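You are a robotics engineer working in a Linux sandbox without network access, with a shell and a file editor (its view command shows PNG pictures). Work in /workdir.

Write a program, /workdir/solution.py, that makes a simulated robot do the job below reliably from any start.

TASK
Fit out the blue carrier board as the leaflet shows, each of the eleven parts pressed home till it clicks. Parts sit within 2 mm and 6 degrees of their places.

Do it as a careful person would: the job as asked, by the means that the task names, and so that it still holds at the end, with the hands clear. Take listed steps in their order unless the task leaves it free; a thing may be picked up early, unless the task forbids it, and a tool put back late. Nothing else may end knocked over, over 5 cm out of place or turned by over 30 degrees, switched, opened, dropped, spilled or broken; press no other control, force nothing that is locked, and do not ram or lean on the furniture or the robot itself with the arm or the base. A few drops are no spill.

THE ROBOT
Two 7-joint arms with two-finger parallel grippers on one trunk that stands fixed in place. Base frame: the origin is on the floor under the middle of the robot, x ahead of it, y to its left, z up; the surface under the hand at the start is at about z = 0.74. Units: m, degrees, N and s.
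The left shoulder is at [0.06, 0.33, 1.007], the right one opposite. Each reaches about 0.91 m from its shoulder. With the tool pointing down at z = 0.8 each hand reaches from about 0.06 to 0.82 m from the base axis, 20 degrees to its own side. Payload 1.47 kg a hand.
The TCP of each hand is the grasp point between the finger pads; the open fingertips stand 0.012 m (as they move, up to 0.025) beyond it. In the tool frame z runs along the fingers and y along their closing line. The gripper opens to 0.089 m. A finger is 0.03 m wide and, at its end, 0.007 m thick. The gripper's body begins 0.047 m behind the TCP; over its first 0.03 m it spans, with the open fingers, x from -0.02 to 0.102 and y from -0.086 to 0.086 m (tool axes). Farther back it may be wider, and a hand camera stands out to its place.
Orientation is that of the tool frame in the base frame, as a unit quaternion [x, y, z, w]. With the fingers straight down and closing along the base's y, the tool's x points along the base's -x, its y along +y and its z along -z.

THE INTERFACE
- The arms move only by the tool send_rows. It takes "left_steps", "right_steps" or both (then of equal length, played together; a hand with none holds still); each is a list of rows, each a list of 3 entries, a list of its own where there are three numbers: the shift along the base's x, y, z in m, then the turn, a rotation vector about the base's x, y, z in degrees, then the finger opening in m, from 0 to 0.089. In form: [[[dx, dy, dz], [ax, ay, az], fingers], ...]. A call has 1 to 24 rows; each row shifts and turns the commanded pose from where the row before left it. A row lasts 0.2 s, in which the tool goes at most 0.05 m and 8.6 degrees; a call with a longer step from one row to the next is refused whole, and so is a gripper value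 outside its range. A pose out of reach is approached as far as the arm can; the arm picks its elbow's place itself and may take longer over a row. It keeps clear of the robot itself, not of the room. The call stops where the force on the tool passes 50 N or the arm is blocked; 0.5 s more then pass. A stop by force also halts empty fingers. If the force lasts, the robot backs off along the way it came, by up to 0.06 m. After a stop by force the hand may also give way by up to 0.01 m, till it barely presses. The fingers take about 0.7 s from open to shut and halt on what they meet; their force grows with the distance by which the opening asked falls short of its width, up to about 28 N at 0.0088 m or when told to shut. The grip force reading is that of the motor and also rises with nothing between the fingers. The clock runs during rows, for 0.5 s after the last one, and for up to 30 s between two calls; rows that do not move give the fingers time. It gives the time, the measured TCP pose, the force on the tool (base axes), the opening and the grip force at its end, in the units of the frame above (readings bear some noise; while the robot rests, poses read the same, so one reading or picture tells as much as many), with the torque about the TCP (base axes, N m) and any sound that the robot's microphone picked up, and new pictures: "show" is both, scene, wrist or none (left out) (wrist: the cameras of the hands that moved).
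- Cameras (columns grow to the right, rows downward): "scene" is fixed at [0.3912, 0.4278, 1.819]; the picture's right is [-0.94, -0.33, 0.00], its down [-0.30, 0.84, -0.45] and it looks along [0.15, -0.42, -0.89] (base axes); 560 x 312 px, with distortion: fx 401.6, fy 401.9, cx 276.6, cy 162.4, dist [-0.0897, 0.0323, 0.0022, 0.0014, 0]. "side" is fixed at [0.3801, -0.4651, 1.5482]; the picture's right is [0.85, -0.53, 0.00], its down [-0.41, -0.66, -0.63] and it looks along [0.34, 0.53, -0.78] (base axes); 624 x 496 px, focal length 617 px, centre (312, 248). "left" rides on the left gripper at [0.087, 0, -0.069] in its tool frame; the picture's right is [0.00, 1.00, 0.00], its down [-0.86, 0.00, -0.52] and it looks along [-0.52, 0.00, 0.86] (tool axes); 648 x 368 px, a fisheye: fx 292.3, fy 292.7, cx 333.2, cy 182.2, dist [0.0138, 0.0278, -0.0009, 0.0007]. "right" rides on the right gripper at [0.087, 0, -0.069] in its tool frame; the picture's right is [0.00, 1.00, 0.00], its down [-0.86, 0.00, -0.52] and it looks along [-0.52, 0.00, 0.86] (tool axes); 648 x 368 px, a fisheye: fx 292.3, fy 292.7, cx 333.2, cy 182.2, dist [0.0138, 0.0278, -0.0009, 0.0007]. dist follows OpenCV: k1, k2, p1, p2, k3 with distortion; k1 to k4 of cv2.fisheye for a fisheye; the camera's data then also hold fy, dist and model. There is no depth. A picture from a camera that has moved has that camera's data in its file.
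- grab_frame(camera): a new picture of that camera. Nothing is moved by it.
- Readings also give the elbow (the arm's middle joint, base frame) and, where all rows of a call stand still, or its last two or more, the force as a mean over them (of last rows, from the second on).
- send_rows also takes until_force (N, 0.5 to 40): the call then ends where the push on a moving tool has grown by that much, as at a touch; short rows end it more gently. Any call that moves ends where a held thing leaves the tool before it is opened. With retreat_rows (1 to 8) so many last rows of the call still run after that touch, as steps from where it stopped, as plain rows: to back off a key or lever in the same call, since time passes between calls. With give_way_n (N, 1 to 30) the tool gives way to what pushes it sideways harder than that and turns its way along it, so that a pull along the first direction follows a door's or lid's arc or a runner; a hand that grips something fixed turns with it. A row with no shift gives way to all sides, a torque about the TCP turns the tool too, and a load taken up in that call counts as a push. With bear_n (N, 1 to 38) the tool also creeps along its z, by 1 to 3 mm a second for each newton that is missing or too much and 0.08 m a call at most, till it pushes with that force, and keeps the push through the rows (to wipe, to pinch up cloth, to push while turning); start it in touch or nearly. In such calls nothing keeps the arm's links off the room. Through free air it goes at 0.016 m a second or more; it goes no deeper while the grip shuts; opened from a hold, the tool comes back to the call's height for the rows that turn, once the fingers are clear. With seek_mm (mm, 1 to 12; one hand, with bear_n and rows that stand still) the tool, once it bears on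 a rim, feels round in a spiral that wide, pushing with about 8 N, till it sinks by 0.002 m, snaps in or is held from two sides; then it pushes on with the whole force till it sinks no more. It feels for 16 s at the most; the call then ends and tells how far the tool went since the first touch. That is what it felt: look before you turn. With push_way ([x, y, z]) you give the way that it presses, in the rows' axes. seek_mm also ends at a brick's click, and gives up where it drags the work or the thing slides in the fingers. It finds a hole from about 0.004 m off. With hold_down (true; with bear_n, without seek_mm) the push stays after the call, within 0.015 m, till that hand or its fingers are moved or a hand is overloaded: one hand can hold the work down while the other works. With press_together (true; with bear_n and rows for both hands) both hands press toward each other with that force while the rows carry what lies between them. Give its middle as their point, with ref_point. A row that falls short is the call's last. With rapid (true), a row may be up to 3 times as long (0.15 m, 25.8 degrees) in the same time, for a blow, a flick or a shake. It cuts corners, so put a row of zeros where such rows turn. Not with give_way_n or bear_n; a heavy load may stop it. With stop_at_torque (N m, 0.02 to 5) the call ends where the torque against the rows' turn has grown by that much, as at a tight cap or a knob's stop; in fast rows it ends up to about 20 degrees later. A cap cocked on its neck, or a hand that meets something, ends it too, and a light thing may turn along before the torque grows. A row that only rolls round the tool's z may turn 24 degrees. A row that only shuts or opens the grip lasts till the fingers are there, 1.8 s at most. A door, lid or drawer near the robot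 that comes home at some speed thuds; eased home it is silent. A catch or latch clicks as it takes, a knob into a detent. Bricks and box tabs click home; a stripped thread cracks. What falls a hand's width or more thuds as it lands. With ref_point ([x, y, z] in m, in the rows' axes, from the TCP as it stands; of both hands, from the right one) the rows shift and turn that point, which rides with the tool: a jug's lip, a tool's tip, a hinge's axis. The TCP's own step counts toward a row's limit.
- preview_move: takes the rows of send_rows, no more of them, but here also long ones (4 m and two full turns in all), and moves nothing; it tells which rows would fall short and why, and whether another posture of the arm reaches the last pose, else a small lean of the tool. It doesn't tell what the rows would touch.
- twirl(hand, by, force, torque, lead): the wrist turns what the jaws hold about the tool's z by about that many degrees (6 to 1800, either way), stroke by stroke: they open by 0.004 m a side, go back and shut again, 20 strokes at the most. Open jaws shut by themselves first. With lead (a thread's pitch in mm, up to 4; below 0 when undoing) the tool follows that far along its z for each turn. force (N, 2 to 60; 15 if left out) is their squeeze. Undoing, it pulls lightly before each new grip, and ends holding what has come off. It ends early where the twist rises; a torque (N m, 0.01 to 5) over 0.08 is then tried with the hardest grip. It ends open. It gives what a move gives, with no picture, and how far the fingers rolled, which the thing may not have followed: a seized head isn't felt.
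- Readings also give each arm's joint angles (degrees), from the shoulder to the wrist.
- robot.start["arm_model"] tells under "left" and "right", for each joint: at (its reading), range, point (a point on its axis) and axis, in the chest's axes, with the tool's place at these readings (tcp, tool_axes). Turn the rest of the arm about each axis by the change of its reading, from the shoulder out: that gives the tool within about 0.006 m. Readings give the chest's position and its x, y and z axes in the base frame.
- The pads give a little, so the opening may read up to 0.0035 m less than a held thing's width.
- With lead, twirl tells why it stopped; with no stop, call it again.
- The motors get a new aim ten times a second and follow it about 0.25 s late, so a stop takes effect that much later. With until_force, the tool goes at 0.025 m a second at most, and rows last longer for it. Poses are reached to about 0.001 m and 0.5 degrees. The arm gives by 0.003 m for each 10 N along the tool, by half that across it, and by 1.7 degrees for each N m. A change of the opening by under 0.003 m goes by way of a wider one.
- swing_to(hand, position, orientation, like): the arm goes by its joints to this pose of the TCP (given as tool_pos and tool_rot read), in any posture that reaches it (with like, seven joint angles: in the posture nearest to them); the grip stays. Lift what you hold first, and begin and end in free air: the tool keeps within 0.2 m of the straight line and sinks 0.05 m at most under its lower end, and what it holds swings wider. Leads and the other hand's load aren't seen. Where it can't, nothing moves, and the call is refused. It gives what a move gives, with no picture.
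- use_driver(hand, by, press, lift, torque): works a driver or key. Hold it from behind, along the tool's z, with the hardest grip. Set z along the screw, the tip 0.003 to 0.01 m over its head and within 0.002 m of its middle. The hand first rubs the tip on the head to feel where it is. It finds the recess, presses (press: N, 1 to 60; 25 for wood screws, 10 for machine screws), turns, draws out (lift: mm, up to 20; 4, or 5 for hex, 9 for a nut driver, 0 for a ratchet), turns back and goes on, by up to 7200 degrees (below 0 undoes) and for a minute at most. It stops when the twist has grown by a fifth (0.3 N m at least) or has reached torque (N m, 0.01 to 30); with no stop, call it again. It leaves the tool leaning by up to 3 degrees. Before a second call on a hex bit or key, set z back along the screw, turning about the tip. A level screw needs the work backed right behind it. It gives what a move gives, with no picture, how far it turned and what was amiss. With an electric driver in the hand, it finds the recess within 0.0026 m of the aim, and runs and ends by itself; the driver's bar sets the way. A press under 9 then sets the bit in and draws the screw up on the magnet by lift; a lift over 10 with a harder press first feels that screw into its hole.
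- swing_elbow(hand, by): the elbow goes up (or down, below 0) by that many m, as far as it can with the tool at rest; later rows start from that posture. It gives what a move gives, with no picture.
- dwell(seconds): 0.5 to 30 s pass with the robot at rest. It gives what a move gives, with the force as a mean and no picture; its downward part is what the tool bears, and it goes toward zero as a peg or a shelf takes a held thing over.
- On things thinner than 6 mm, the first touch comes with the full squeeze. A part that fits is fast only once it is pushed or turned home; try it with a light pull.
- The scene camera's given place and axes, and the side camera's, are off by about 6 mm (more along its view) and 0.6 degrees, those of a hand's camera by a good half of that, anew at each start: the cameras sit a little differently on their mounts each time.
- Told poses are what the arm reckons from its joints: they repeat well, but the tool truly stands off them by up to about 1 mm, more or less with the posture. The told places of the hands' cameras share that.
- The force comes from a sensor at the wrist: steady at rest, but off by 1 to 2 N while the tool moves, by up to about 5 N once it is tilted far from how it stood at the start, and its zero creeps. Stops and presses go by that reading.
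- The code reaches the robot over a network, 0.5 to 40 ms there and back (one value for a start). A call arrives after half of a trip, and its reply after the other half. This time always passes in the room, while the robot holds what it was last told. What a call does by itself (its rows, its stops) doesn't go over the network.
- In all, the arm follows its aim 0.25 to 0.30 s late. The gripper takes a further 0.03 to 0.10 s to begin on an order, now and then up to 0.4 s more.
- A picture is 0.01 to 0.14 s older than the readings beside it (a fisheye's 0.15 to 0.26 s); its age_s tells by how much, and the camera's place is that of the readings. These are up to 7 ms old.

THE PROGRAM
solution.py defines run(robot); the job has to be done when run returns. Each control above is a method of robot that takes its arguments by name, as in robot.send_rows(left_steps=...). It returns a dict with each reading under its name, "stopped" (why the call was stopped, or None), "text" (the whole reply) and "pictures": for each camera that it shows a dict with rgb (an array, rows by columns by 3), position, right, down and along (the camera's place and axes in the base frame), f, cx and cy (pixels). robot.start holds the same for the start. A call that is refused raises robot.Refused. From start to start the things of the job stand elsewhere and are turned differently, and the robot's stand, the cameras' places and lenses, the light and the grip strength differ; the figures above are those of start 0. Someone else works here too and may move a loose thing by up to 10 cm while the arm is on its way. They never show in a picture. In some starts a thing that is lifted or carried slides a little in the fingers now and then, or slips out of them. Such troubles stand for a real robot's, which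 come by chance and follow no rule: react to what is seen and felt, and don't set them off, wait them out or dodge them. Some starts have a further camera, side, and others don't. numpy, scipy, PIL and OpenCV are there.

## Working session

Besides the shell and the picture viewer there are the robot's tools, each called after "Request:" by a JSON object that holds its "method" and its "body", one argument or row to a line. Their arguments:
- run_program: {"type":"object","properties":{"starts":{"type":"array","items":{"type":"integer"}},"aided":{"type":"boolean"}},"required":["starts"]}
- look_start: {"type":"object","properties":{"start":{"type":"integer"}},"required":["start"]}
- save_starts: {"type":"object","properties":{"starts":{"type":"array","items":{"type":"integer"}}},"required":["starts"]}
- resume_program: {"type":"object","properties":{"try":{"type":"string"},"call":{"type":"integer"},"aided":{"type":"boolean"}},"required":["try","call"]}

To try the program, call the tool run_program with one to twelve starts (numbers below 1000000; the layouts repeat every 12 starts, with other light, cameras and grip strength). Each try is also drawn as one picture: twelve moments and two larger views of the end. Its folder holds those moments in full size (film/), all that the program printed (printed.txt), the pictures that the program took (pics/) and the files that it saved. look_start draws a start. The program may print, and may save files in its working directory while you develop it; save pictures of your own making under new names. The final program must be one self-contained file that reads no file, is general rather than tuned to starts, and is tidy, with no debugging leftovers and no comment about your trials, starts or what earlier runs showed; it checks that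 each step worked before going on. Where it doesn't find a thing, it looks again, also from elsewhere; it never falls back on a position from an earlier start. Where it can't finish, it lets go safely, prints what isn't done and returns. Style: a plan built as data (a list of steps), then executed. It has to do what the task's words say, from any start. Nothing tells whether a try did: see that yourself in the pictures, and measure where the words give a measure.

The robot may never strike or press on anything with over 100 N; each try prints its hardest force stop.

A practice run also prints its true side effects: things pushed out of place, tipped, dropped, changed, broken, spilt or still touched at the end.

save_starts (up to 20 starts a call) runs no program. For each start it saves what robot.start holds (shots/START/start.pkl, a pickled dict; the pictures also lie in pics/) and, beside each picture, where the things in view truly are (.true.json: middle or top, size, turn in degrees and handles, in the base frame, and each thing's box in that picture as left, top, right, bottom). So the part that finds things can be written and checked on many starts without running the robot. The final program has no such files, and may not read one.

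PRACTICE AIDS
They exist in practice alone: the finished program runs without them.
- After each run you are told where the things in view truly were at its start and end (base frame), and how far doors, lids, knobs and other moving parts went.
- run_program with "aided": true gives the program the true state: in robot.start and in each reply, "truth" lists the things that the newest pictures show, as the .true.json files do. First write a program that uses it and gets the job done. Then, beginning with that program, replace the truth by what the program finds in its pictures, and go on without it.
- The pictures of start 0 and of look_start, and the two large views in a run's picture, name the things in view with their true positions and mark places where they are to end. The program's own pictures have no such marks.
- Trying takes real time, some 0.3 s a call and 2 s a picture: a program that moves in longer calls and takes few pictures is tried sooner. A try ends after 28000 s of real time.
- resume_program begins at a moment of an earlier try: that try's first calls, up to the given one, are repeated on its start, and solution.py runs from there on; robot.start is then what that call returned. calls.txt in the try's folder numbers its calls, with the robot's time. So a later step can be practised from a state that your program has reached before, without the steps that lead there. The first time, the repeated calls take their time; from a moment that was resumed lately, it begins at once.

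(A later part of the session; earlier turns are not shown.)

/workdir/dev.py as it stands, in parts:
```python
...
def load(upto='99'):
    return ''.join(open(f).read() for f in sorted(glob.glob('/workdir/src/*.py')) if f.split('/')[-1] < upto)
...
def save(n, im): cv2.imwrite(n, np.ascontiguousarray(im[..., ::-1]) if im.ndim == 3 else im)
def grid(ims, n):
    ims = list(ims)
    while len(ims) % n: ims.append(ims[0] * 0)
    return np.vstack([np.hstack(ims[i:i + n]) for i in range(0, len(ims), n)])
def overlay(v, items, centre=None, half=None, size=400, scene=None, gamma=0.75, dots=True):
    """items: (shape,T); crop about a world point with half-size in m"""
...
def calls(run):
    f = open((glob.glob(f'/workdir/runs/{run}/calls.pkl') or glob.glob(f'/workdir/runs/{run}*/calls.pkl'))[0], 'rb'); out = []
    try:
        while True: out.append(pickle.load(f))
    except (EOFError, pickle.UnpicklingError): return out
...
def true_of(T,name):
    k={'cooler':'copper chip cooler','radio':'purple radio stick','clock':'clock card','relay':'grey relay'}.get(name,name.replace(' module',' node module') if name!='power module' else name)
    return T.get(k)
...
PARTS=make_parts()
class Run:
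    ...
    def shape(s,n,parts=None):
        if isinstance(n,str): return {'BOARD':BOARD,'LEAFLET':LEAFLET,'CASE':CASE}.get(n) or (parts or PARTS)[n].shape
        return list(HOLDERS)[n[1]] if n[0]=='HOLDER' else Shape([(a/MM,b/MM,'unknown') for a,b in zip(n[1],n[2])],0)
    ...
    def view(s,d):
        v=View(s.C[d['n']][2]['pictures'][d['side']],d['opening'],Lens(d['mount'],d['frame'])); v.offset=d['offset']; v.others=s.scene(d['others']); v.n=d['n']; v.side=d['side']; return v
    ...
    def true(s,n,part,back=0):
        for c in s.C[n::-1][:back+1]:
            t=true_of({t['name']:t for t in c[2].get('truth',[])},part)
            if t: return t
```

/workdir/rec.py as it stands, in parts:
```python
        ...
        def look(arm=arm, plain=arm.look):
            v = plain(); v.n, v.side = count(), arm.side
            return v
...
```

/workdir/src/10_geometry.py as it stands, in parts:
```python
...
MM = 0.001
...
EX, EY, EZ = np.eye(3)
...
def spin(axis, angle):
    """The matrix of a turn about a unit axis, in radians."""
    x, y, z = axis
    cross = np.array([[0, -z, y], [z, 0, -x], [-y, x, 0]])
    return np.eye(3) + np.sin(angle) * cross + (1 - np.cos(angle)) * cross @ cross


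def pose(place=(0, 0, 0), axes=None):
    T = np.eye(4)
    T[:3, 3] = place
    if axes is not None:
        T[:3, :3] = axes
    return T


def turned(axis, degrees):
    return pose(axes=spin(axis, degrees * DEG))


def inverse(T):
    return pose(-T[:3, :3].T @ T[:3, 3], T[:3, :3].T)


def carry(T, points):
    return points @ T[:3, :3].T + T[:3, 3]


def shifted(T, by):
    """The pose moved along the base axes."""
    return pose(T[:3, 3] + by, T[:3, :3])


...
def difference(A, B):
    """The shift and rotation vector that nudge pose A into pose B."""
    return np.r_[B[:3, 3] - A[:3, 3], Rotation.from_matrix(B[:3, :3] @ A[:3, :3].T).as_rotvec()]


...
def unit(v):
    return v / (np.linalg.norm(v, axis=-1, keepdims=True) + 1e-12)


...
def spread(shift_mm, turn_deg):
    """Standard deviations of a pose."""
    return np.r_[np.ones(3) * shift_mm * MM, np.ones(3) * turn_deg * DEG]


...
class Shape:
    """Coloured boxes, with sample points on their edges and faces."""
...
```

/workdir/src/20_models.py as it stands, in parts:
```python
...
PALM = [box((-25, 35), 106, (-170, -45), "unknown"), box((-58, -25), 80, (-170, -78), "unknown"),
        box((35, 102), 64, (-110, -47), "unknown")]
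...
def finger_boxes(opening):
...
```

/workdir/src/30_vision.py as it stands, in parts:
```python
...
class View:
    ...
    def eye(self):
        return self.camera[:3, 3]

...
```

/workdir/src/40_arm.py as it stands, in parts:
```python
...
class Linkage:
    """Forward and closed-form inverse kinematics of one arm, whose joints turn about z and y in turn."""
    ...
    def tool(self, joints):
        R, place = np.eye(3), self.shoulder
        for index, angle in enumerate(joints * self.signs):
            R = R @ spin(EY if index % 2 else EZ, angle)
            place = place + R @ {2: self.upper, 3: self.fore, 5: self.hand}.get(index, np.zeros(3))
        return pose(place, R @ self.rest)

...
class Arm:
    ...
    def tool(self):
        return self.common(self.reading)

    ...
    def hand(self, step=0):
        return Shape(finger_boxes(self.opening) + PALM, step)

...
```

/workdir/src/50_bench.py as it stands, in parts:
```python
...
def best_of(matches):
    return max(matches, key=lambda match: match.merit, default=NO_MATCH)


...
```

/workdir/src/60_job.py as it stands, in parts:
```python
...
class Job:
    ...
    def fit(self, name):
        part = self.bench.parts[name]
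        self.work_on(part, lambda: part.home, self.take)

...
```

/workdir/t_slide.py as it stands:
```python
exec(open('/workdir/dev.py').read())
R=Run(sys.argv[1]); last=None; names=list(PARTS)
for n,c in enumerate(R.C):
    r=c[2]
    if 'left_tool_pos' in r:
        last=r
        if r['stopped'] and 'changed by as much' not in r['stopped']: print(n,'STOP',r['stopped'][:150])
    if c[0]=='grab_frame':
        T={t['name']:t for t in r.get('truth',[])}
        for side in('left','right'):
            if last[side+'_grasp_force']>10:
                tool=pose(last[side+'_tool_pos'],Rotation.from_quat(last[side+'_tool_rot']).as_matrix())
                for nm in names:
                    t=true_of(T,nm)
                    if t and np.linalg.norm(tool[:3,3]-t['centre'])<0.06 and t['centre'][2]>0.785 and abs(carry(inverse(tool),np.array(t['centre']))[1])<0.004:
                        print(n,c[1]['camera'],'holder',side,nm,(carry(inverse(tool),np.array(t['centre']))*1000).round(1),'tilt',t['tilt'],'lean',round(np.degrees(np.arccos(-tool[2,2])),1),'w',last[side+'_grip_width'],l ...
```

```bash
cd /workdir && cat > t_swing.py <<'E'
exec(open('/workdir/dev.py').read())
rows=[]
for run in sys.argv[1:]:
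    C=calls(run); L={s:Linkage(C[0][2],s) for s in('left','right')} if 'arm_model' in C[0][2] else None
    last=C[0][2]
    for i,c in enumerate(C):
        if c[0]=='swing_to':
            s=c[1]['hand']; a=np.radians(last[s+'_joint angles']); b=np.radians(c[1]['like'])
            P=np.array([L[s].tool(j)[:3,3] for j in np.linspace(a,b,40)]); u=unit(P[-1]-P[0]); d=P-P[0]; t=(d@u).clip(0,np.linalg.norm(P[-1]-P[0]))
            rows.append((isinstance(c[2],str),round(min(P[0,2],P[-1,2])-P[:,2].min(),3),round(np.linalg.norm(d-t[:,None]*u,axis=1).max(),3),run,i,s,np.degrees(a).round().tolist(),np.degrees(b).round().tolist(), None if isinstance(c[2],str) else round(c[2]['t']-last['t'],1)))
        if isinstance(c[2],dict) and 'left_tool_pos' in c[2]: last=c[2]
print(len(rows))
for r in sorted(rows,key=lambda r:-r[1])[:24]: print(*r)
print([r[:5] for r in rows if r[0]])
E
python3 t_swing.py 015 016_start0 016_start5 014
```

```text
257
False 0.122 0.176 016_start5 642 right [112.0, 80.0, -112.0, 114.0, 74.0, 106.0, 175.0] [38.0, 6.0, -10.0, 126.0, -3.0, 43.0, 30.0] 3.7
True 0.054 0.065 016_start5 569 left [-11.0, -41.0, 4.0, 150.0, 3.0, 72.0, 21.0] [-32.0, 4.0, 43.0, 147.0, 98.0, 82.0, 30.0] None
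True 0.054 0.065 016_start5 572 left [-11.0, -41.0, 4.0, 150.0, 3.0, 71.0, 21.0] [-32.0, 4.0, 43.0, 147.0, 98.0, 82.0, 30.0] None
True 0.054 0.065 016_start5 575 left [-11.0, -41.0, 4.0, 150.0, 3.0, 72.0, 21.0] [-32.0, 4.0, 43.0, 147.0, 98.0, 82.0, 30.0] None
False 0.052 0.075 016_start5 435 left [-42.0, 4.0, 27.0, 146.0, 76.0, 96.0, 30.0] [-11.0, -41.0, 4.0, 150.0, 3.0, 72.0, 21.0] 2.2
False 0.052 0.075 016_start5 484 right [-42.0, 4.0, 26.0, 145.0, 76.0, 96.0, 30.0] [-11.0, -41.0, 4.0, 150.0, 3.0, 72.0, 21.0] 2.2
True 0.051 0.074 016_start5 638 left [-40.0, 4.0, 25.0, 146.0, 76.0, 96.0, 31.0] [-11.0, -41.0, 4.0, 150.0, 3.0, 72.0, 21.0] None
False 0.05 0.074 015 53 right [-39.0, 4.0, 24.0, 146.0, 76.0, 96.0, 30.0] [-11.0, -41.0, 4.0, 150.0, 3.0, 72.0, 21.0] 2.2
False 0.05 0.074 015 117 right [-39.0, 4.0, 24.0, 146.0, 76.0, 96.0, 30.0] [-11.0, -41.0, 4.0, 150.0, 3.0, 72.0, 21.0] 2.2
False 0.05 0.071 016_start5 639 left [-40.0, 4.0, 25.0, 146.0, 76.0, 96.0, 31.0] [-16.0, -42.0, 8.0, 150.0, 6.0, 72.0, 18.0] 2.2
False 0.047 0.072 016_start5 357 left [-35.0, 4.0, 20.0, 146.0, 76.0, 97.0, 30.0] [-11.0, -41.0, 4.0, 150.0, 3.0, 72.0, 21.0] 2.2
False 0.047 0.061 014 595 left [-28.0, 4.0, 39.0, 147.0, 99.0, 82.0, 30.0] [-11.0, -41.0, 4.0, 150.0, 3.0, 72.0, 21.0] 2.6
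False 0.035 0.042 016_start5 35 right [22.0, -5.0, -7.0, 137.0, -1.0, 48.0, -164.0] [-33.0, 41.0, 56.0, 93.0, -39.0, 62.0, -147.0] 1.9
True 0.029 0.099 015 182 right [38.0, 4.0, -3.0, 123.0, 0.0, 53.0, -131.0] [-29.0, 3.0, 40.0, 147.0, 99.0, 82.0, 30.0] None
True 0.029 0.099 015 185 right [38.0, 5.0, -3.0, 123.0, 0.0, 52.0, -131.0] [-29.0, 3.0, 40.0, 147.0, 99.0, 82.0, 30.0] None
True 0.029 0.099 015 188 right [38.0, 5.0, -3.0, 123.0, 0.0, 52.0, -131.0] [-29.0, 3.0, 40.0, 147.0, 99.0, 82.0, 30.0] None
False 0.029 0.075 016_start5 339 left [44.0, 3.0, 6.0, 125.0, -0.0, 52.0, -29.0] [-32.0, 4.0, 43.0, 147.0, 98.0, 82.0, 30.0] 3.5
False 0.029 0.086 016_start5 605 left [45.0, 4.0, -1.0, 123.0, 0.0, 52.0, 14.0] [-32.0, 4.0, 43.0, 147.0, 98.0, 82.0, 30.0] 2.9
False 0.028 0.082 016_start5 417 left [41.0, 5.0, 7.0, 123.0, -1.0, 52.0, -102.0] [-32.0, 4.0, 43.0, 147.0, 98.0, 82.0, 30.0] 5.2
False 0.026 0.03 016_start5 40 right [-32.0, 40.0, 54.0, 93.0, -38.0, 61.0, -148.0] [8.0, 16.0, 6.0, 113.0, -2.0, 52.0, -75.0] 2.2
False 0.026 0.093 016_start5 467 right [48.0, 11.0, -4.0, 114.0, 1.0, 54.0, 102.0] [-32.0, 4.0, 44.0, 147.0, 98.0, 82.0, 30.0] 2.8
False 0.025 0.093 015 35 right [41.0, 13.0, 0.0, 113.0, 0.0, 55.0, 92.0] [-29.0, 3.0, 40.0, 147.0, 99.0, 82.0, 30.0] 2.7
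False 0.025 0.099 014 557 left [20.0, 10.0, 20.0, 117.0, -4.0, 54.0, -9.0] [-32.0, 4.0, 44.0, 147.0, 98.0, 82.0, 30.0] 3.3
False 0.019 0.075 015 99 right [53.0, 24.0, -1.0, 96.0, 0.0, 60.0, 124.0] [-29.0, 3.0, 40.0, 147.0, 99.0, 82.0, 30.0] 3.0
[(True, np.float64(0.029), np.float64(0.099), '015', 182), (True, np.float64(0.029), np.float64(0.099), '015', 185), (True, np.float64(0.029), np.float64(0.099), '015', 188), (True, np.float64(0.006), np.float64(0.045), '016_start5', 566), (True, np.float64(0.054), np.float64(0.065), '016_start5', 569), (True, np.float64(0.054), np.float64(0.065), '016_start5', 572), (True, np.float64(0.054), np.float64(0.065), '016_start5', 575), (True, np.float64(0.051), np.float64(0.074), '016_start5', 638)]
```

```bash
cd /workdir && cat > /tmp/a.py <<'E'
exec(open('/workdir/dev.py').read())
R=Run('016_start5'); ims=[]
for n in (470,473,481,604,607,631):
    im=list(R.C[n][2]['pictures'].values())[0]['rgb']; im=(255*(im/255.)**0.75).astype(np.uint8)
    ims.append(cv2.resize(im[70:330,190:480],None,fx=1.6,fy=1.6,interpolation=cv2.INTER_CUBIC))
save('v/a.png',grid(ims,3))
R=Run('016_start0'); ns=[n for n,c in enumerate(R.C) if c[0]=='grab_frame']
print(ns)
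save('v/b.png',grid([list(R.C[n][2]['pictures'].values())[0]['rgb'] for n in (ns[-5],ns[-1],194,134)  if R.C[n][0]=='grab_frame'],2))
E
python3 /tmp/a.py
```

```text
[4, 7, 10, 13, 17, 21, 25, 28, 31, 35, 39, 44, 58, 61, 65, 69, 73, 76, 80, 84, 89, 105, 113, 130, 133, 141, 158, 161, 169, 187, 190, 198, 205, 212, 228, 234, 244, 250, 256, 269, 272, 280, 286, 292, 307, 310, 318, 333, 338, 341, 350, 353, 357, 361, 365, 368, 372, 376, 381, 390, 395, 400, 405, 410, 419, 424, 429, 434, 439, 448, 453, 458, 463, 468, 477, 482, 487, 492, 497, 506, 511, 516, 521, 526, 535, 540, 545, 550, 555]
```

```bash
cd /workdir && cat > t_calls.py <<'E'
exec(open('/workdir/dev.py').read())
R=Run(sys.argv[1]); a,b=int(sys.argv[2]),int(sys.argv[3])
for i in range(a,min(b,len(R.C))):
    c=R.C[i]; s='left' if 'left_steps' in c[1] or c[1].get('hand')=='left' or c[1].get('camera')=='left' else 'right' if c[0]!='dwell' else s if i>a else 'left'
    kw={k:(np.round(np.sum([r[0] for r in v],0)*1000).tolist(),np.round(np.sum([r[1] for r in v],0)).tolist(),len(v),round(v[-1][2],3)) if k.endswith('steps') else np.round(v,2).tolist() if isinstance(v,list) else v for k,v in c[1].items() if k not in('orientation',)}
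    r=c[2]; print(i,c[0][:5],*kw.values(),*([s,r[s+'_tool_pos'],r[s+'_wrist_force'],np.round(r[s+'_joint angles']).astype(int).tolist(),r[s+'_grip_width'],(r['stopped'] or '')[:60]] if 'left_tool_pos' in r else []))
E
python3 t_calls.py 016_start5 619 645
```

```text
619 dwell 0.5 left [0.4003, 0.0249, 0.9002] [3.6, 0.0, 5.1] [-26, 22, 37, 143, 94, 75, 17] 0.0185 
620 grab_ left
621 swing right [0.4, 0.0, 0.99] [59.46, 5.1, -18.21, 107.12, 7.17, 74.39, 39.0] right [0.3982, 0.0002, 0.9859] [-0.3, 0.1, -0.4] [48, 5, -7, 107, 6, 74, 39] 0.02 
622 dwell 0.5 right [0.3983, 0.0003, 0.9859] [-0.6, 0.0, -0.3] [48, 5, -7, 107, 6, 74, 39] 0.02 
623 grab_ right
624 send_ ([3.0, -6.0, 0.0], [-13.0, 4.0, -179.0], 23, 0.02) right [0.4009, -0.0065, 0.9866] [-0.5, 0.1, -0.6] [111, 78, -116, 110, 71, 109, 176] 0.02 
625 send_ ([-0.0, 2.0, -40.0], [0.0, -0.0, 0.0], 11, 0.02) 3.5 right [0.4004, -0.0051, 0.946] [-0.5, 0.7, 0.4] [112, 80, -112, 114, 74, 106, 175] 0.02 
626 dwell 0.5 right [0.4004, -0.0051, 0.9458] [-0.5, 0.5, -0.4] [112, 80, -112, 114, 74, 106, 175] 0.02 
627 send_ ([0.0, 0.0, 0.0], [0.0, 0.0, 0.0], 1, 0.0) right [0.3998, -0.0021, 0.9465] [-0.5, 6.4, 0.3] [113, 80, -112, 114, 74, 106, 175] 0.0065 
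628 send_ ([0.0, 0.0, 0.0], [0.0, 0.0, 0.0], 1, 0.049) left [0.399, 0.0209, 0.9005] [3.8, 0.2, 5.2] [-26, 22, 38, 144, 95, 75, 17] 0.0485 
629 send_ ([0.0, 50.0, -0.0], [-0.0, 0.0, 0.0], 2, 0.049) left [0.3995, 0.0754, 0.8993] [3.8, 0.1, 4.7] [-31, 20, 33, 145, 87, 80, 19] 0.0485 
630 dwell 0.5 left [0.3997, 0.0749, 0.8992] [3.7, 0.2, 5.1] [-31, 20, 33, 145, 87, 80, 19] 0.0485 
631 grab_ left
632 send_ ([0.0, 90.0, -0.0], [-0.0, -0.0, 0.0], 3, 0.049) left [0.4002, 0.1658, 0.8997] [3.5, 0.1, 5.1] [-39, 20, 24, 143, 73, 88, 21] 0.0485 
633 send_ ([-0.0, 1.0, 77.0], [-0.0, 0.0, -0.0], 2, 0.049) left [0.3995, 0.1657, 0.9769] [3.6, 0.1, 4.6] [-40, 4, 25, 146, 76, 96, 31] 0.0485 
634 swing left [0.33, 0.36, 0.98] [-16.31, -41.69, 8.12, 149.65, 5.68, 71.84, 18.0] left [0.3311, 0.3602, 0.9798] [0.3, 0.1, 0.6] [-16, -41, 8, 150, 6, 72, 18] 0.0485 
635 swing left [0.33, 0.36, 0.98] [-11.04, -41.34, 3.84, 149.7, 2.67, 71.59, 21.0] left [0.3308, 0.3601, 0.9794] [-0.1, -0.1, 0.2] [-11, -41, 4, 150, 3, 71, 21] 0.0485 
636 swing left [0.33, 0.36, 0.98] [-11.04, -41.34, 3.84, 149.7, 2.67, 71.59, 21.0] left [0.3309, 0.3602, 0.9794] [0.0, 0.2, 0.3] [-11, -41, 4, 150, 3, 71, 21] 0.0485 
637 swing right [0.49, -0.11, 0.88] [37.98, 5.68, -10.16, 126.16, -2.53, 43.2, 30.0] right [0.4929, -0.1105, 0.8843] [-1.2, -0.2, -0.2] [39, 6, -12, 126, -2, 43, 29] 0.0065 
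638 send_ ([-0.0, 0.0, -64.0], [-0.0, -0.0, -0.0], 3, 0.0) right [0.4928, -0.11, 0.8203] [-0.5, -0.5, -0.4] [38, 13, -11, 129, 0, 33, 28] 0.006 
639 dwell 0.5 right [0.4927, -0.1101, 0.8205] [-0.6, -0.1, -0.3] [38, 13, -11, 129, 0, 33, 28] 0.006 
640 grab_ right
641 send_ ([-0.0, -0.0, 64.0], [0.0, 0.0, -0.0], 2, 0.0) right [0.4927, -0.111, 0.8845] [-0.7, -0.2, 0.1] [38, 6, -11, 126, -2, 43, 29] 0.006 
642 swing right [0.4, -0.0, 0.94] [-23.53, -1.61, 69.18, 123.62, -3.49, 52.91, 48.0] right [0.3987, -0.0011, 0.9383] [-0.4, 0.0, -0.4] [-22, -2, 68, 124, -3, 53, 47] 0.006 
643 swing left [0.4, 0.19, 0.95] [17.79, 12.11, -36.84, 143.35, 76.39, 104.45, 24.0] left [0.4, 0.1853, 0.946] [3.7, 0.5, 5.0] [16, 12, -35, 143, 76, 104, 24] 0.0485 
644 send_ ([-0.0, -0.0, -47.0], [-0.0, 0.0, -0.0], 3, 0.05) left [0.4002, 0.1852, 0.8991] [3.4, 0.5, 5.3] [14, 22, -33, 141, 78, 106, 16] 0.0495 
```

View /workdir/v/a.png

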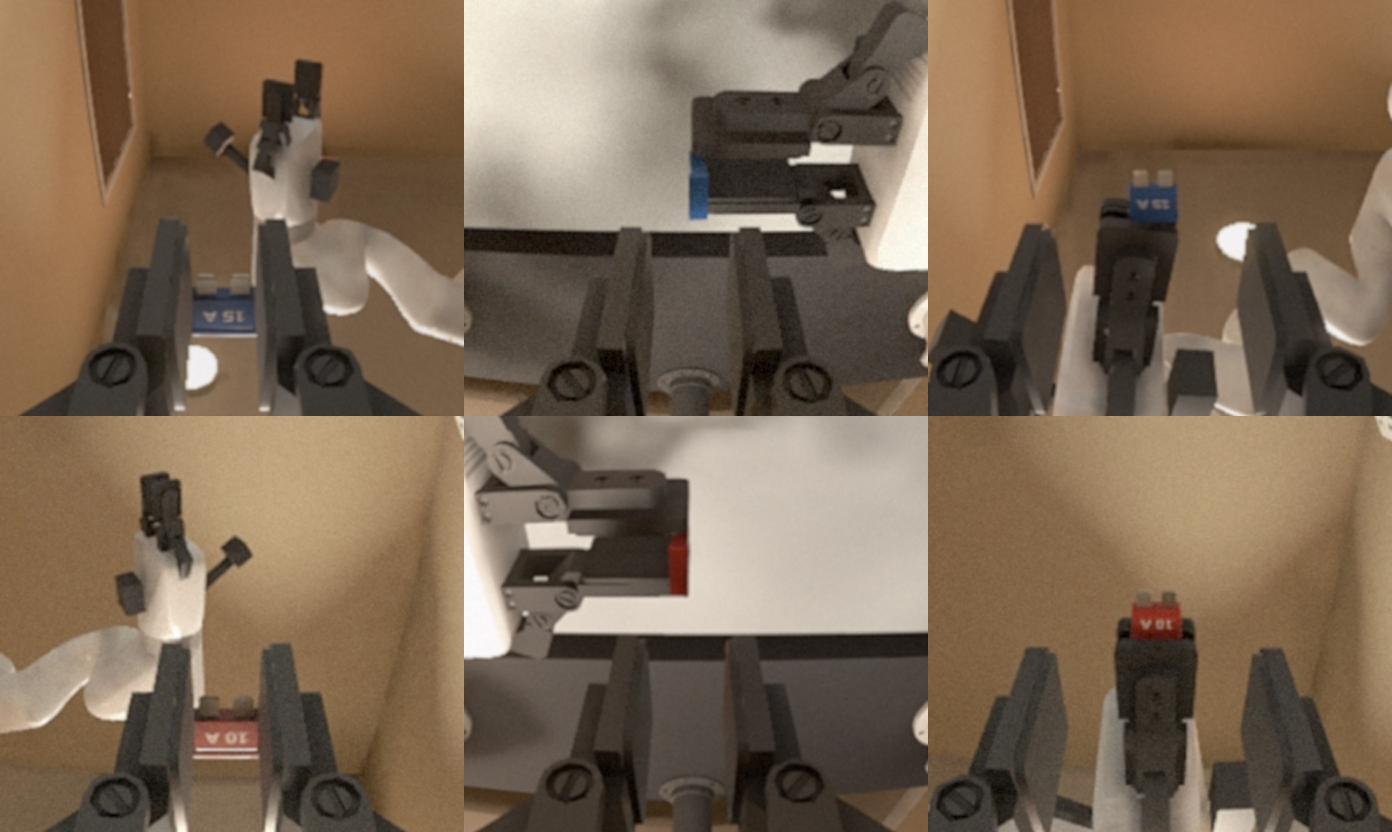

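View /workdir/v/b.png

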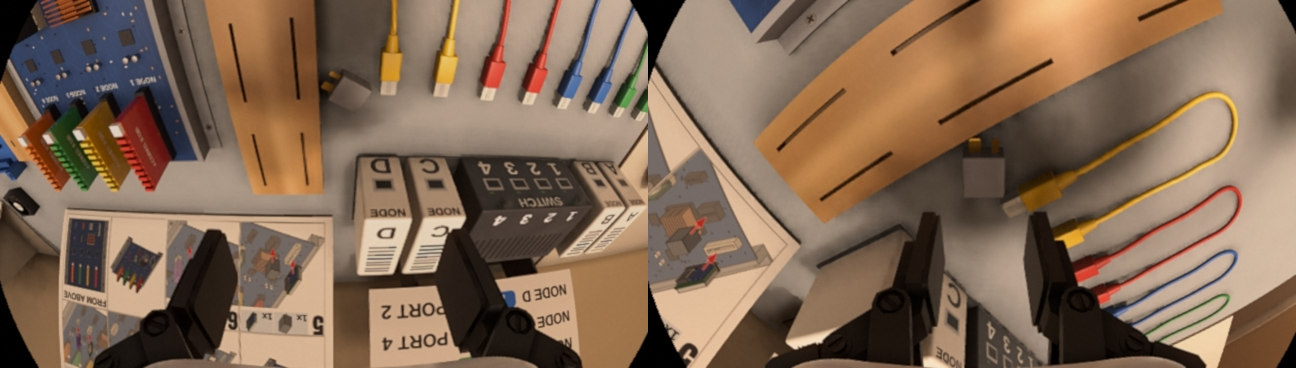

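```bash
cd /workdir && cat > mk_hand.py <<'E'
"""builds ref/hand.pkl: in-hand cases (run, part, kind, views, tool, true pose) from aided runs"""
exec(open('/workdir/dev.py').read())
import os
out=pickle.load(open('ref/hand.pkl','rb')) if os.path.exists('ref/hand.pkl') else {}
for run in sys.argv[1:]:
    R=Run(run); st=list(pickle.load(open(R.dir+'/states.pkl','rb')).values())[-1][1]; A=dict(zip(('left','right'),st['arms'])); last=None; prev=None
    def tool_of(r,side): return A[side][1]@shifted(pose(r[side+'_tool_pos'],Rotation.from_quat(r[side+'_tool_rot']).as_matrix()),np.mean(A[side][2][-12:],0))
    for n,c in enumerate(R.C):
        r=c[2]
        if 'left_tool_pos' in r: last=r
        if c[0]!='grab_frame': continue
        cam=c[1]['camera']; oth='left' if cam=='right' else 'right'; T={t['name']:t for t in r.get('truth',[])}
        h=Shape(finger_boxes(last[oth+'_grip_width'])+PALM,0)
        d=dict(n=n,side=cam,opening=last[cam+'_grip_width'],mount=A[cam][0],frame=A[cam][1],offset=np.zeros(6),others=[(('BOXES',h.low,h.high),tool_of(last,oth))])
        if last[oth+'_grasp_force']>10:
            tool=tool_of(last,oth)
            for nm,p in PARTS.items():
                t=true_of(T,nm)
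                if t and np.linalg.norm(tool[:3,3]-t['centre'])<0.06 and t['centre'][2]>0.85:
                    ds=[prev,d] if abs(tool[2,2])<0.3 else [d]; vs=[R.view(x) for x in ds]; closing=np.abs(tool[:3,1])
                    ms=[fit(vs,p.shape,pose(np.array(t['centre'])-Rm@p.shape.middle,Rm)@pose(p.shape.middle)@turned(EY,a)@pose(-p.shape.middle),[],spread(0.8,0.5+3*closing),(4,3,2,1.5),close=True) for Rm in (np.eye(3),spin(EZ,np.pi)) for a in (0,-4,4)]
                    m=best_of(ms); out[run,n]=(nm,ds,tool,m.pose)
                    print(run,n,nm,len(ds),f'{m.edges:.2f} {m.colour:.2f}',((carry(m.pose,p.shape.middle)-t['centre'])*1000).round(1),t['tilt'],round(np.degrees(np.arccos(m.pose[2,2])),1))
        prev=d
pickle.dump(out,open('ref/hand.pkl','wb'))
E
python3 mk_hand.py 014 015 016_start0 016_start5; python3 - <<'E'
exec(open('/workdir/dev.py').read())
R=Run('016_start0'); R5=Run('016_start5')
print([(n,R.true(n,'relay')['yaw']) for n in range(200) if R.true(n,'relay')])
ns=[n for n,c in enumerate(R5.C) if c[0]=='grab_frame']; print(ns[-14:])
save('v/b.png',grid([list(R.C[n][2]['pictures'].values())[0]['rgb'] for n in (338,341)]+[list(R5.C[n][2]['pictures'].values())[0]['rgb'] for n in ns[-6:-4]],2))
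E
```

```text
014 20 red module 1 0.50 0.50 [ 0.5 -0.1  0.3] 0 0.7
014 59 yellow module 1 0.54 0.67 [0.1 0.1 0. ] 1 1.0
014 84 yellow module 1 0.50 0.69 [ 0.8  0.4 -0.3] 2 2.1
014 109 yellow module 1 0.53 0.66 [ 0.4 -0.   0.1] 3 1.8
014 134 yellow module 1 0.52 0.73 [ 0.6 -0.1  0.2] 3 2.7
014 159 yellow module 1 0.51 0.74 [ 0.1  0.1 -0. ] 3 2.5
014 204 green module 1 0.49 0.29 [-0.2  0.6 -0.6] 0 1.0
014 248 orange module 1 0.54 0.46 [ 0.1 -0.  -0. ] 0 0.2
014 271 orange module 1 0.61 0.52 [ 0.  -0.2 -0.2] 1 0.9
014 294 orange module 1 0.64 0.62 [ 0.2  0.  -0. ] 0 0.3
014 317 orange module 1 0.50 0.63 [0.1 0.2 0.3] 1 1.7
014 340 orange module 1 0.43 0.61 [-0.5  0.3  0.5] 1 1.7
014 363 orange module 1 0.58 0.54 [ 0.2 -0.2 -0.3] 2 1.5
014 408 cooler 1 0.78 0.87 [-0.   0.5 -0.7] 0 0.7
014 444 radio 1 0.61 0.28 [-0.5  0.3  0.4] 0 0.4
014 483 clock 1 0.44 0.46 [-0.8 -0.1 -0.1] 0 0.7
014 518 clock 1 0.38 0.21 [0.1 0.1 0. ] 11 7.5
014 563 relay 2 0.65 0.61 [-0.   1.2 -1.5] 0 1.6
014 573 relay 2 0.69 0.62 [-0.   1.  -1.1] 0 0.8
014 583 relay 2 0.68 0.62 [-0.7  0.9 -1.4] 0 1.2
014 593 relay 2 0.58 0.60 [ 0.2  1.2 -0.9] 0 1.2
015 42 relay 2 0.57 0.58 [-0.7  0.1 -0.4] 1 1.1
015 50 relay 1 0.61 0.30 [ 0.4  0.1 -0.2] 1 0.9
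015 63 relay 1 0.57 0.38 [ 0.4  0.3 -0.5] 0 0.3
015 106 power module 2 0.52 0.29 [-0.5  0.6 -0.8] 0 1.3
015 114 power module 1 0.58 0.46 [-0.7  0.5 -0.8] 0 0.6
015 127 power module 1 0.47 0.41 [ 0.3  0.8 -1.1] 0 0.2
016_start0 205 orange module 1 0.57 0.50 [ 0.2  0.7 -0.7] 0 0.4
016_start0 250 cooler 1 0.68 0.85 [ 0.4 -0.2 -0.2] 0 0.6
016_start0 286 radio 1 0.57 0.27 [ 0.3 -0.2 -0.3] 0 0.6
016_start5 254 radio 1 0.58 0.26 [-0.8 -0.2 -0.2] 0 1.9
016_start5 346 relay 2 0.67 0.36 [-0.8  1.4 -2.2] 1 2.0
016_start5 354 relay 1 0.64 0.41 [-1.2 -0.6 -0.7] 1 0.6
016_start5 366 relay 1 0.65 0.38 [-0.3 -0.2 -0.3] 2 0.2
016_start5 424 power module 2 0.53 0.31 [-0.6 -0.4 -0.1] 0 0.8
016_start5 432 power module 1 0.54 0.36 [-0.3 -0.  -0.1] 2 0.3
016_start5 473 blue fuse 2 0.50 0.76 [ 0.2 -0.3 -1.4] 2 0.8
016_start5 481 blue fuse 1 0.68 0.71 [ 0.2  1.1 -1.6] 0 0.2
016_start5 493 blue fuse 1 0.64 0.74 [ 0.1  0.9 -1.3] 2 0.4
016_start5 607 red fuse 2 0.53 0.32 [-0.9  0.4 -0.7] 2 1.5
016_start5 623 red fuse 2 0.58 0.39 [ 0.   1.1 -1.4] 3 4.5
016_start5 631 red fuse 1 0.50 0.83 [-0.1 -0.1 -0.1] 0 0.2
016_start5 647 red fuse 1 0.57 0.79 [-0.7 -0.  -0. ] 6 5.4
016_start5 711 clock 1 0.46 0.40 [-0.8  0.6 -0.8] 1 1.3
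[(0, 64.0), (1, 64.0), (2, 64.0), (3, 64.0), (4, 64.0), (5, 64.0), (6, 64.0), (7, 64.0), (8, 64.0), (9, 64.0), (10, 64.0), (11, 64.0), (12, 64.0), (13, 64.0), (14, 64.0), (15, 64.0), (16, 64.0), (17, 64.0), (18, 64.0), (19, 64.0), (20, 64.0), (21, 64.0), (22, 64.0), (23, 64.0), (24, 64.0), (25, 64.0), (26, 64.0), (27, 64.0), (28, 64.0), (29, 64.0), (30, 64.0), (31, 64.0), (32, 64.0), (33, 64.0), (34, 64.0), (35, 64.0), (36, 64.0), (37, 64.0), (38, 64.0), (39, 64.0), (40, 64.0), (41, 64.0), (42, 64.0), (43, 64.0), (44, 64.0), (45, 64.0), (46, 64.0), (47, 64.0), (48, 64.0), (49, 64.0), (50, 64.0), (51, 64.0), (52, 64.0), (53, 64.0), (54, 64.0), (55, 64.0), (56, 64.0), (57, 64.0), (58, 64.0), (59, 64.0), (60, 64.0), (61, 64.0), (62, 64.0), (63, 64.0), (64, 64.0), (65, 64.0), (66, 64.0), (67, 64.0), (68, 64.0), (69, 64.0), (70, 64.0), (71, 64.0), (72, 64.0), (73, 64.0), (74, 64.0), (75, 64.0), (76, 64.0), (77, 64.0), (78, 64.0), (79, 64.0), (80, 64.0), (81, 64.0), (82, 64.0), (83, 64.0), (84, 64.0), (85, 64.0), (86, 64.0), (87, 64.0), (88, 64.0), (89, 64.0), (90, 64.0), (91, 64.0), (92, 64.0), (93, 64.0), (94, 64.0), (95, 64.0), (96, 64.0), (97, 64.0), (98, 64.0), (99, 64.0), (100, 64.0), (101, 64.0), (102, 64.0), (103, 64.0), (104, 64.0), (105, 64.0), (106, 64.0), (107, 64.0), (108, 64.0), (109, 64.0), (110, 64.0), (111, 64.0), (112, 64.0), (113, 64.0), (114, 64.0), (115, 64.0), (116, 64.0), (117, 64.0), (118, 64.0), (119, 64.0), (120, 64.0), (121, 64.0), (122, 64.0), (123, 64.0), (124, 64.0), (125, 64.0), (126, 64.0), (127, 64.0), (128, 64.0), (129, 64.0), (130, 64.0), (131, 64.0), (132, 64.0), (133, 64.0), (134, 64.0), (135, 64.0), (136, 64.0), (137, 64.0), (138, 64.0), (139, 64.0), (140, 64.0), (141, 64.0), (142, 64.0), (143, 64.0), (144, 64.0), (145, 64.0), (146, 64.0),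 (147, 64.0), (148, 64.0), (149, 64.0), (150, 64.0), (151, 64.0), (152, 64.0), (153, 64.0), (154, 64.0), (155, 64.0), (156, 64.0), (157, 64.0), (158, 64.0), (159, 64.0), (160, 64.0), (161, 64.0), (162, 64.0), (163, 64.0), (164, 64.0), (165, 64.0), (166, 64.0), (167, 64.0), (168, 64.0), (169, 64.0), (170, 64.0), (171, 64.0), (172, 64.0), (173, 64.0), (174, 64.0), (175, 64.0), (176, 64.0), (177, 64.0), (178, 64.0), (179, 64.0), (180, 64.0), (181, 64.0), (182, 64.0), (183, 64.0), (184, 64.0), (185, 64.0), (186, 64.0), (187, 64.0), (188, 64.0), (189, 64.0), (190, 64.0), (191, 64.0), (192, 64.0), (193, 64.0), (194, 141.0), (195, 141.0), (196, 141.0), (197, 141.0), (198, 141.0), (199, 141.0)]
[654, 670, 674, 677, 680, 683, 686, 689, 692, 697, 705, 711, 717, 726]
```

View /workdir/v/b.png

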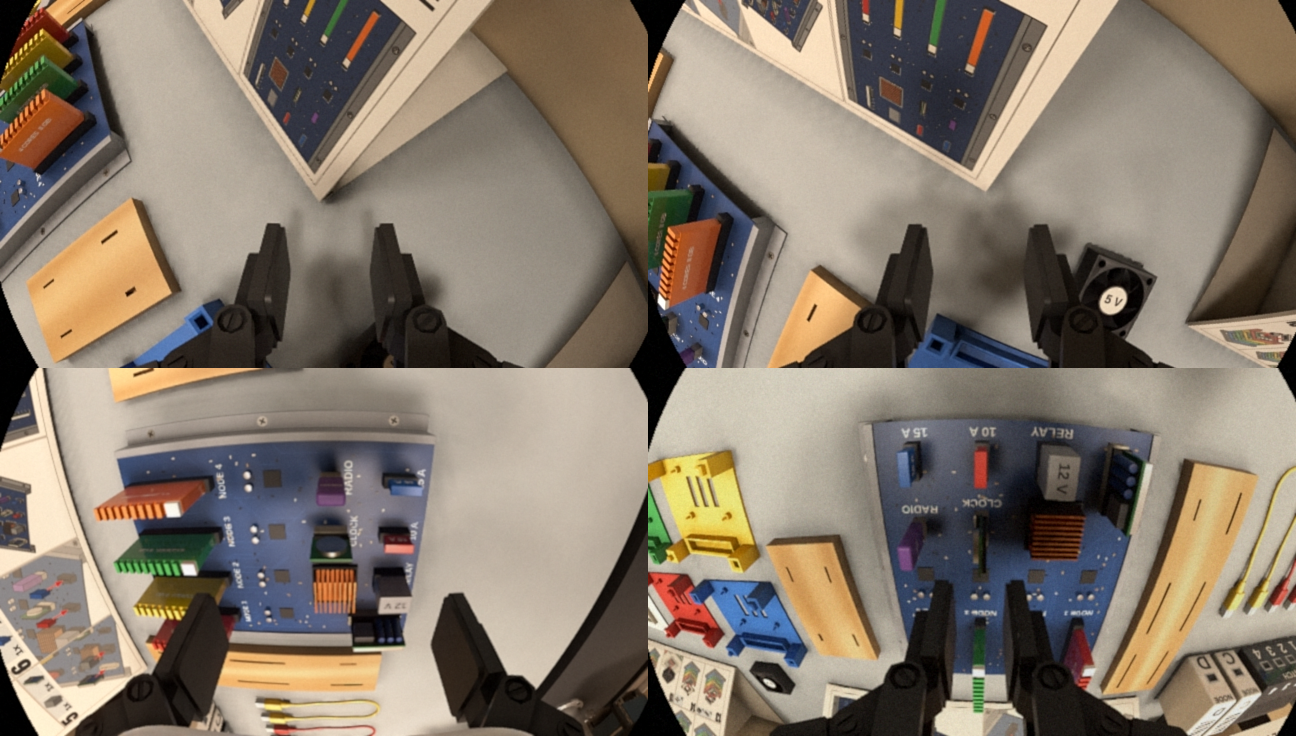

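```bash
cd /workdir && cat > t_inhand.py <<'E'
exec(open('/workdir/dev.py').read())
D=pickle.load(open('ref/hand.pkl','rb')); runs={}; rng=np.random.default_rng(1); res=[]
for (run,n),(nm,ds,tool,T) in D.items():
    if run=='014' and n in (84,109,134,271,294,317,340,573,583,593): continue
    if run not in runs: runs={run:Run(run)}
    vs=[runs[run].view(d) for d in ds]; S=PARTS[nm].shape; closing=np.abs(tool[:3,1])
    for slide in (0,4.5,8):
        pads=tool@pose(EZ*0.015); e=np.array([rng.normal()*1.2,0,rng.normal()*1.2])*MM
        P=shifted(pads@pose(e)@turned(EY,rng.normal()*3)@inverse(pads)@T,EZ*slide*MM-tool[:3,2]*(len(ds)==2)*slide*MM*rng.random()*0.5)
        deviations=spread(2-1.8*closing,0.4+4*closing); out=[]
        for x,z,a in itertools.product((0,-4,4),(0,-4,-8,4),(0,-10,10)):
            across=np.cross(tool[:3,1],EZ)
            m=fit(vs,S,shifted(pads@turned(EY,a)@inverse(pads)@P,(across*x+EZ*z)*MM),[],deviations,(8,5,3,2,1.5),close=True)
            d=difference(T@pose(S.middle),m.pose@pose(S.middle))/spread(1,1); p=difference(P@pose(S.middle),m.pose@pose(S.middle))/spread(1,1)
            out.append((x,z,a,m.edges,m.colour,*d,*p))
        res.append((run,n,nm,len(ds),slide,np.array(out)))
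pickle.dump(res,open('/tmp/inhand.pkl','wb'))
E
time python3 t_inhand.py; cat > /tmp/b.py <<'E'
import pickle,numpy as np
np.set_printoptions(precision=2,suppress=True,linewidth=170)
res=pickle.load(open('/tmp/inhand.pkl','rb'))
def ev(name,sel,score,show=False):
    bad=0
    for run,n,nm,k,slide,o in res:
        o=o[sel(o)]; b=o[score(o).argmax()]; err=np.linalg.norm(b[5:8])>1.5 or np.linalg.norm(b[8:11])>3.5; bad+=err
        if err and show: 
            g=o[np.linalg.norm(o[:,5:8],axis=1).argmin()]; print('   ',run,n,nm,k,slide,b[3:11],'best true',g[3:11])
    print(name,bad,len(res))
A=lambda o:o[:,0]<99
ev('edges',A,lambda o:o[:,3]); mer=lambda o:o[:,3]**1.3*o[:,4]**0.7
ev('merit',A,mer,True)
ev('merit no angle',lambda o:o[:,2]==0,mer)
ev('merit z only',lambda o:(o[:,2]==0)&(o[:,0]==0),mer)
ev('merit*prior',A,lambda o:mer(o)*np.exp(-(np.hypot(o[:,11],o[:,12])/12)**2-(np.linalg.norm(o[:,14:17],axis=1)/30)**2-(o[:,13].clip(0)/10)**2),True)
E
python3 /tmp/b.py
```

```text
edges 22 102
    014 248 orange module 1 0 [ 0.46  0.68  0.02 -0.05  1.6   0.11  0.83 -0.02] best true [ 0.53  0.46 -0.01  0.01  0.    0.01 -0.    0.03]
    014 248 orange module 1 4.5 [ 0.46  0.72 -0.02 -0.06  1.57  0.13 -0.69  0.09] best true [ 0.53  0.46 -0.   -0.01  0.    0.   -0.04  0.02]
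    014 248 orange module 1 8 [ 0.46  0.71 -0.04 -0.06  1.55  0.13 -0.52  0.13] best true [ 0.53  0.46  0.01  0.    0.01  0.   -0.09  0.  ]
    014 363 orange module 1 4.5 [ 0.54  0.71  0.04 -0.07  1.71  0.23  0.33  0.09] best true [ 0.58  0.53 -0.01  0.03 -0.03 -0.07  0.08  0.09]
    014 483 clock 1 4.5 [ 0.47  0.44 -1.35  0.02  0.56 -0.04 -7.95 -0.02] best true [ 0.44  0.46 -0.07 -0.03  0.07  0.04 -1.06 -0.02]
    014 518 clock 1 0 [ 0.44  0.33  3.25 -0.    0.77  0.01 14.    0.01] best true [ 0.36  0.21 -0.24  0.01  0.26 -0.02 -1.56  0.04]
    014 518 clock 1 4.5 [ 0.44  0.33  3.23  0.    0.86  0.01 13.65  0.  ] best true [ 0.38  0.21 -0.61  0.01  0.31 -0.02 -2.88  0.02]
    014 518 clock 1 8 [ 0.48  0.33 -3.66  0.01 11.93  0.01 11.18  0.01] best true [ 0.31  0.23 -0.29  0.02  0.73 -0.03 -1.88  0.03]
    016_start0 205 orange module 1 8 [ 0.49  0.79 -0.1   0.03  2.13 -0.01 -0.03  0.02] best true [ 0.58  0.5   0.01  0.02 -0.02 -0.1   0.03 -0.02]
    016_start5 424 power module 2 0 [ 0.52  0.33 -0.05 -1.04  1.57 -3.58 -0.05 -0.1 ] best true [ 0.53  0.3  -0.06 -0.02  0.06 -0.31 -0.01 -0.04]
    016_start5 424 power module 2 4.5 [ 0.52  0.33 -0.05 -1.03  1.52 -3.41 -0.03 -0.07] best true [ 0.52  0.32 -0.05 -0.93  1.35 -2.91 -0.02 -0.05]
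    016_start5 424 power module 2 8 [ 0.52  0.33 -0.04 -1.06  1.56 -3.46 -0.03 -0.06] best true [ 0.52  0.33 -0.04 -1.06  1.56 -3.46 -0.03 -0.06]
    016_start5 473 blue fuse 2 0 [ 0.52  0.76 -0.02  0.34 -1.16  3.8  -0.01  0.  ] best true [ 0.52  0.75 -0.02  0.43 -1.05  3.35 -0.02 -0.05]
    016_start5 607 red fuse 2 0 [ 0.63  0.39  0.03  0.52 -2.51  0.44 -0.07 -0.03] best true [ 0.53  0.34  0.03  0.42 -0.52  0.74  0.02 -0.01]
    016_start5 607 red fuse 2 4.5 [ 0.58  0.42  0.04 -0.17 -1.1  -5.9   0.01 -0.01] best true [ 0.53  0.36  0.04  0.14 -0.49 -0.8  -0.01  0.05]
    016_start5 607 red fuse 2 8 [ 0.57  0.42  0.04 -0.08 -1.22 -5.6   0.03 -0.01] best true [ 0.52  0.34  0.03  0.49 -0.51  1.3   0.02 -0.02]
    016_start5 623 red fuse 2 0 [ 0.62  0.37 -0.05  0.71 -1.6   6.69 -0.08 -0.02] best true [0.53 0.42 0.01 0.05 0.04 1.14 0.06 0.03]
    016_start5 623 red fuse 2 4.5 [ 0.59  0.41 -0.01  2.58 -4.06 11.18  0.02 -0.08] best true [ 0.59  0.39 -0.    0.01 -0.02  0.09  0.06  0.  ]
    016_start5 631 red fuse 1 0 [ 0.49  0.83  0.49 -0.04  0.44  0.01  4.53  0.53] best true [ 0.48  0.83  0.15 -0.04  0.15  0.03  1.87  0.14]
    016_start5 711 clock 1 0 [0.42 0.57 0.05 0.   2.21 0.01 0.11 0.03] best true [ 0.45  0.38 -0.07  0.01 -0.34 -0.06 -0.43 -0.04]
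    016_start5 711 clock 1 4.5 [ 0.42  0.56  0.11 -0.    1.95  0.04  0.72  0.02] best true [ 0.46  0.38 -0.09  0.01 -0.18 -0.03  0.01 -0.05]
    016_start5 711 clock 1 8 [ 0.42  0.57  0.06 -0.    2.21  0.04  0.68 -0.  ] best true [ 0.45  0.38  0.05  0.02 -0.38 -0.06 -0.65 -0.01]
merit 22 102
merit no angle 15 102
merit z only 20 102
    014 248 orange module 1 0 [ 0.46  0.68  0.02 -0.05  1.6   0.11  0.83 -0.02] best true [ 0.53  0.46 -0.01  0.01  0.    0.01 -0.    0.03]
    014 248 orange module 1 4.5 [ 0.46  0.72 -0.02 -0.06  1.57  0.13 -0.69  0.09] best true [ 0.53  0.46 -0.   -0.01  0.    0.   -0.04  0.02]
    014 248 orange module 1 8 [ 0.46  0.71 -0.04 -0.06  1.55  0.13 -0.52  0.13] best true [ 0.53  0.46  0.01  0.    0.01  0.   -0.09  0.  ]
    014 363 orange module 1 4.5 [ 0.54  0.71  0.04 -0.07  1.71  0.23  0.33  0.09] best true [ 0.58  0.53 -0.01  0.03 -0.03 -0.07  0.08  0.09]
    014 518 clock 1 0 [ 0.44  0.33  3.25 -0.    0.77  0.01 14.    0.01] best true [ 0.36  0.21 -0.24  0.01  0.26 -0.02 -1.56  0.04]
    014 518 clock 1 4.5 [ 0.42  0.27 -2.48 -0.01  0.46 -0.01  2.76  0.01] best true [ 0.38  0.21 -0.61  0.01  0.31 -0.02 -2.88  0.02]
    014 518 clock 1 8 [ 0.49  0.23 -2.84  0.01  0.1  -0.02  0.25 -0.  ] best true [ 0.31  0.23 -0.29  0.02  0.73 -0.03 -1.88  0.03]
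    016_start0 205 orange module 1 8 [ 0.49  0.79 -0.1   0.03  2.13 -0.01 -0.03  0.02] best true [ 0.58  0.5   0.01  0.02 -0.02 -0.1   0.03 -0.02]
    016_start5 424 power module 2 4.5 [ 0.52  0.33 -0.05 -1.03  1.52 -3.41 -0.03 -0.07] best true [ 0.52  0.32 -0.05 -0.93  1.35 -2.91 -0.02 -0.05]
    016_start5 424 power module 2 8 [ 0.55  0.29  0.07  0.69 -2.2   7.82  0.13 -0.23] best true [ 0.52  0.33 -0.04 -1.06  1.56 -3.46 -0.03 -0.06]
    016_start5 473 blue fuse 2 0 [ 0.52  0.76 -0.02  0.34 -1.16  3.8  -0.01  0.  ] best true [ 0.52  0.75 -0.02  0.43 -1.05  3.35 -0.02 -0.05]
    016_start5 607 red fuse 2 0 [ 0.63  0.39  0.03  0.52 -2.51  0.44 -0.07 -0.03] best true [ 0.53  0.34  0.03  0.42 -0.52  0.74  0.02 -0.01]
    016_start5 607 red fuse 2 4.5 [ 0.63  0.35  0.03  0.26 -2.12  0.16 -0.05 -0.01] best true [ 0.53  0.36  0.04  0.14 -0.49 -0.8  -0.01  0.05]
    016_start5 607 red fuse 2 8 [ 0.57  0.42  0.04 -0.08 -1.22 -5.6   0.03 -0.01] best true [ 0.52  0.34  0.03  0.49 -0.51  1.3   0.02 -0.02]
    016_start5 623 red fuse 2 0 [ 0.62  0.37 -0.05  0.71 -1.6   6.69 -0.08 -0.02] best true [0.53 0.42 0.01 0.05 0.04 1.14 0.06 0.03]
    016_start5 623 red fuse 2 4.5 [ 0.62  0.36 -0.05  0.72 -1.65  6.78 -0.09 -0.03] best true [ 0.59  0.39 -0.    0.01 -0.02  0.09  0.06  0.  ]
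    016_start5 631 red fuse 1 0 [ 0.49  0.83  0.49 -0.04  0.44  0.01  4.53  0.53] best true [ 0.48  0.83  0.15 -0.04  0.15  0.03  1.87  0.14]
    016_start5 631 red fuse 1 8 [ 0.49  0.83  0.5  -0.02  0.36  0.02  4.53  0.55] best true [ 0.48  0.83  0.14 -0.01  0.12  0.04  2.05  0.16]
    016_start5 711 clock 1 0 [0.42 0.57 0.05 0.   2.21 0.01 0.11 0.03] best true [ 0.45  0.38 -0.07  0.01 -0.34 -0.06 -0.43 -0.04]
    016_start5 711 clock 1 4.5 [ 0.42  0.56  0.11 -0.    1.95  0.04  0.72  0.02] best true [ 0.46  0.38 -0.09  0.01 -0.18 -0.03  0.01 -0.05]
    016_start5 711 clock 1 8 [ 0.42  0.57  0.06 -0.    2.21  0.04  0.68 -0.  ] best true [ 0.45  0.38  0.05  0.02 -0.38 -0.06 -0.65 -0.01]
merit*prior 21 102
real	1m51.329s
user	1m51.325s
sys	0m0.168s
```

```bash
cd /workdir
cat > /tmp/a.py <<'E'
exec(open('/workdir/dev.py').read())
D=pickle.load(open('ref/hand.pkl','rb')); ims=[]; R={}
for key in [('014',483),('014',518),('016_start5',711),('016_start0',205),('016_start5',647),('015',127)]:
    nm,ds,tool,T=D[key]; R.setdefault(key[0],None); R[key[0]]=R[key[0]] or Run(key[0]); v=R[key[0]].view(ds[-1]); S=PARTS[nm].shape; c=carry(T,S.middle*[1,1,0]); h=0.04 if 'orange' in nm else 0.028
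    ims.append(np.vstack([overlay(v,[(S,T)],c,h,300,dots=d,gamma=0.6) for d in (False,True)]))
save('v/a.png',np.vstack([np.hstack(ims[:3]),np.hstack(ims[3:])]))
E
python3 /tmp/a.py
```

```text
(no output)
```

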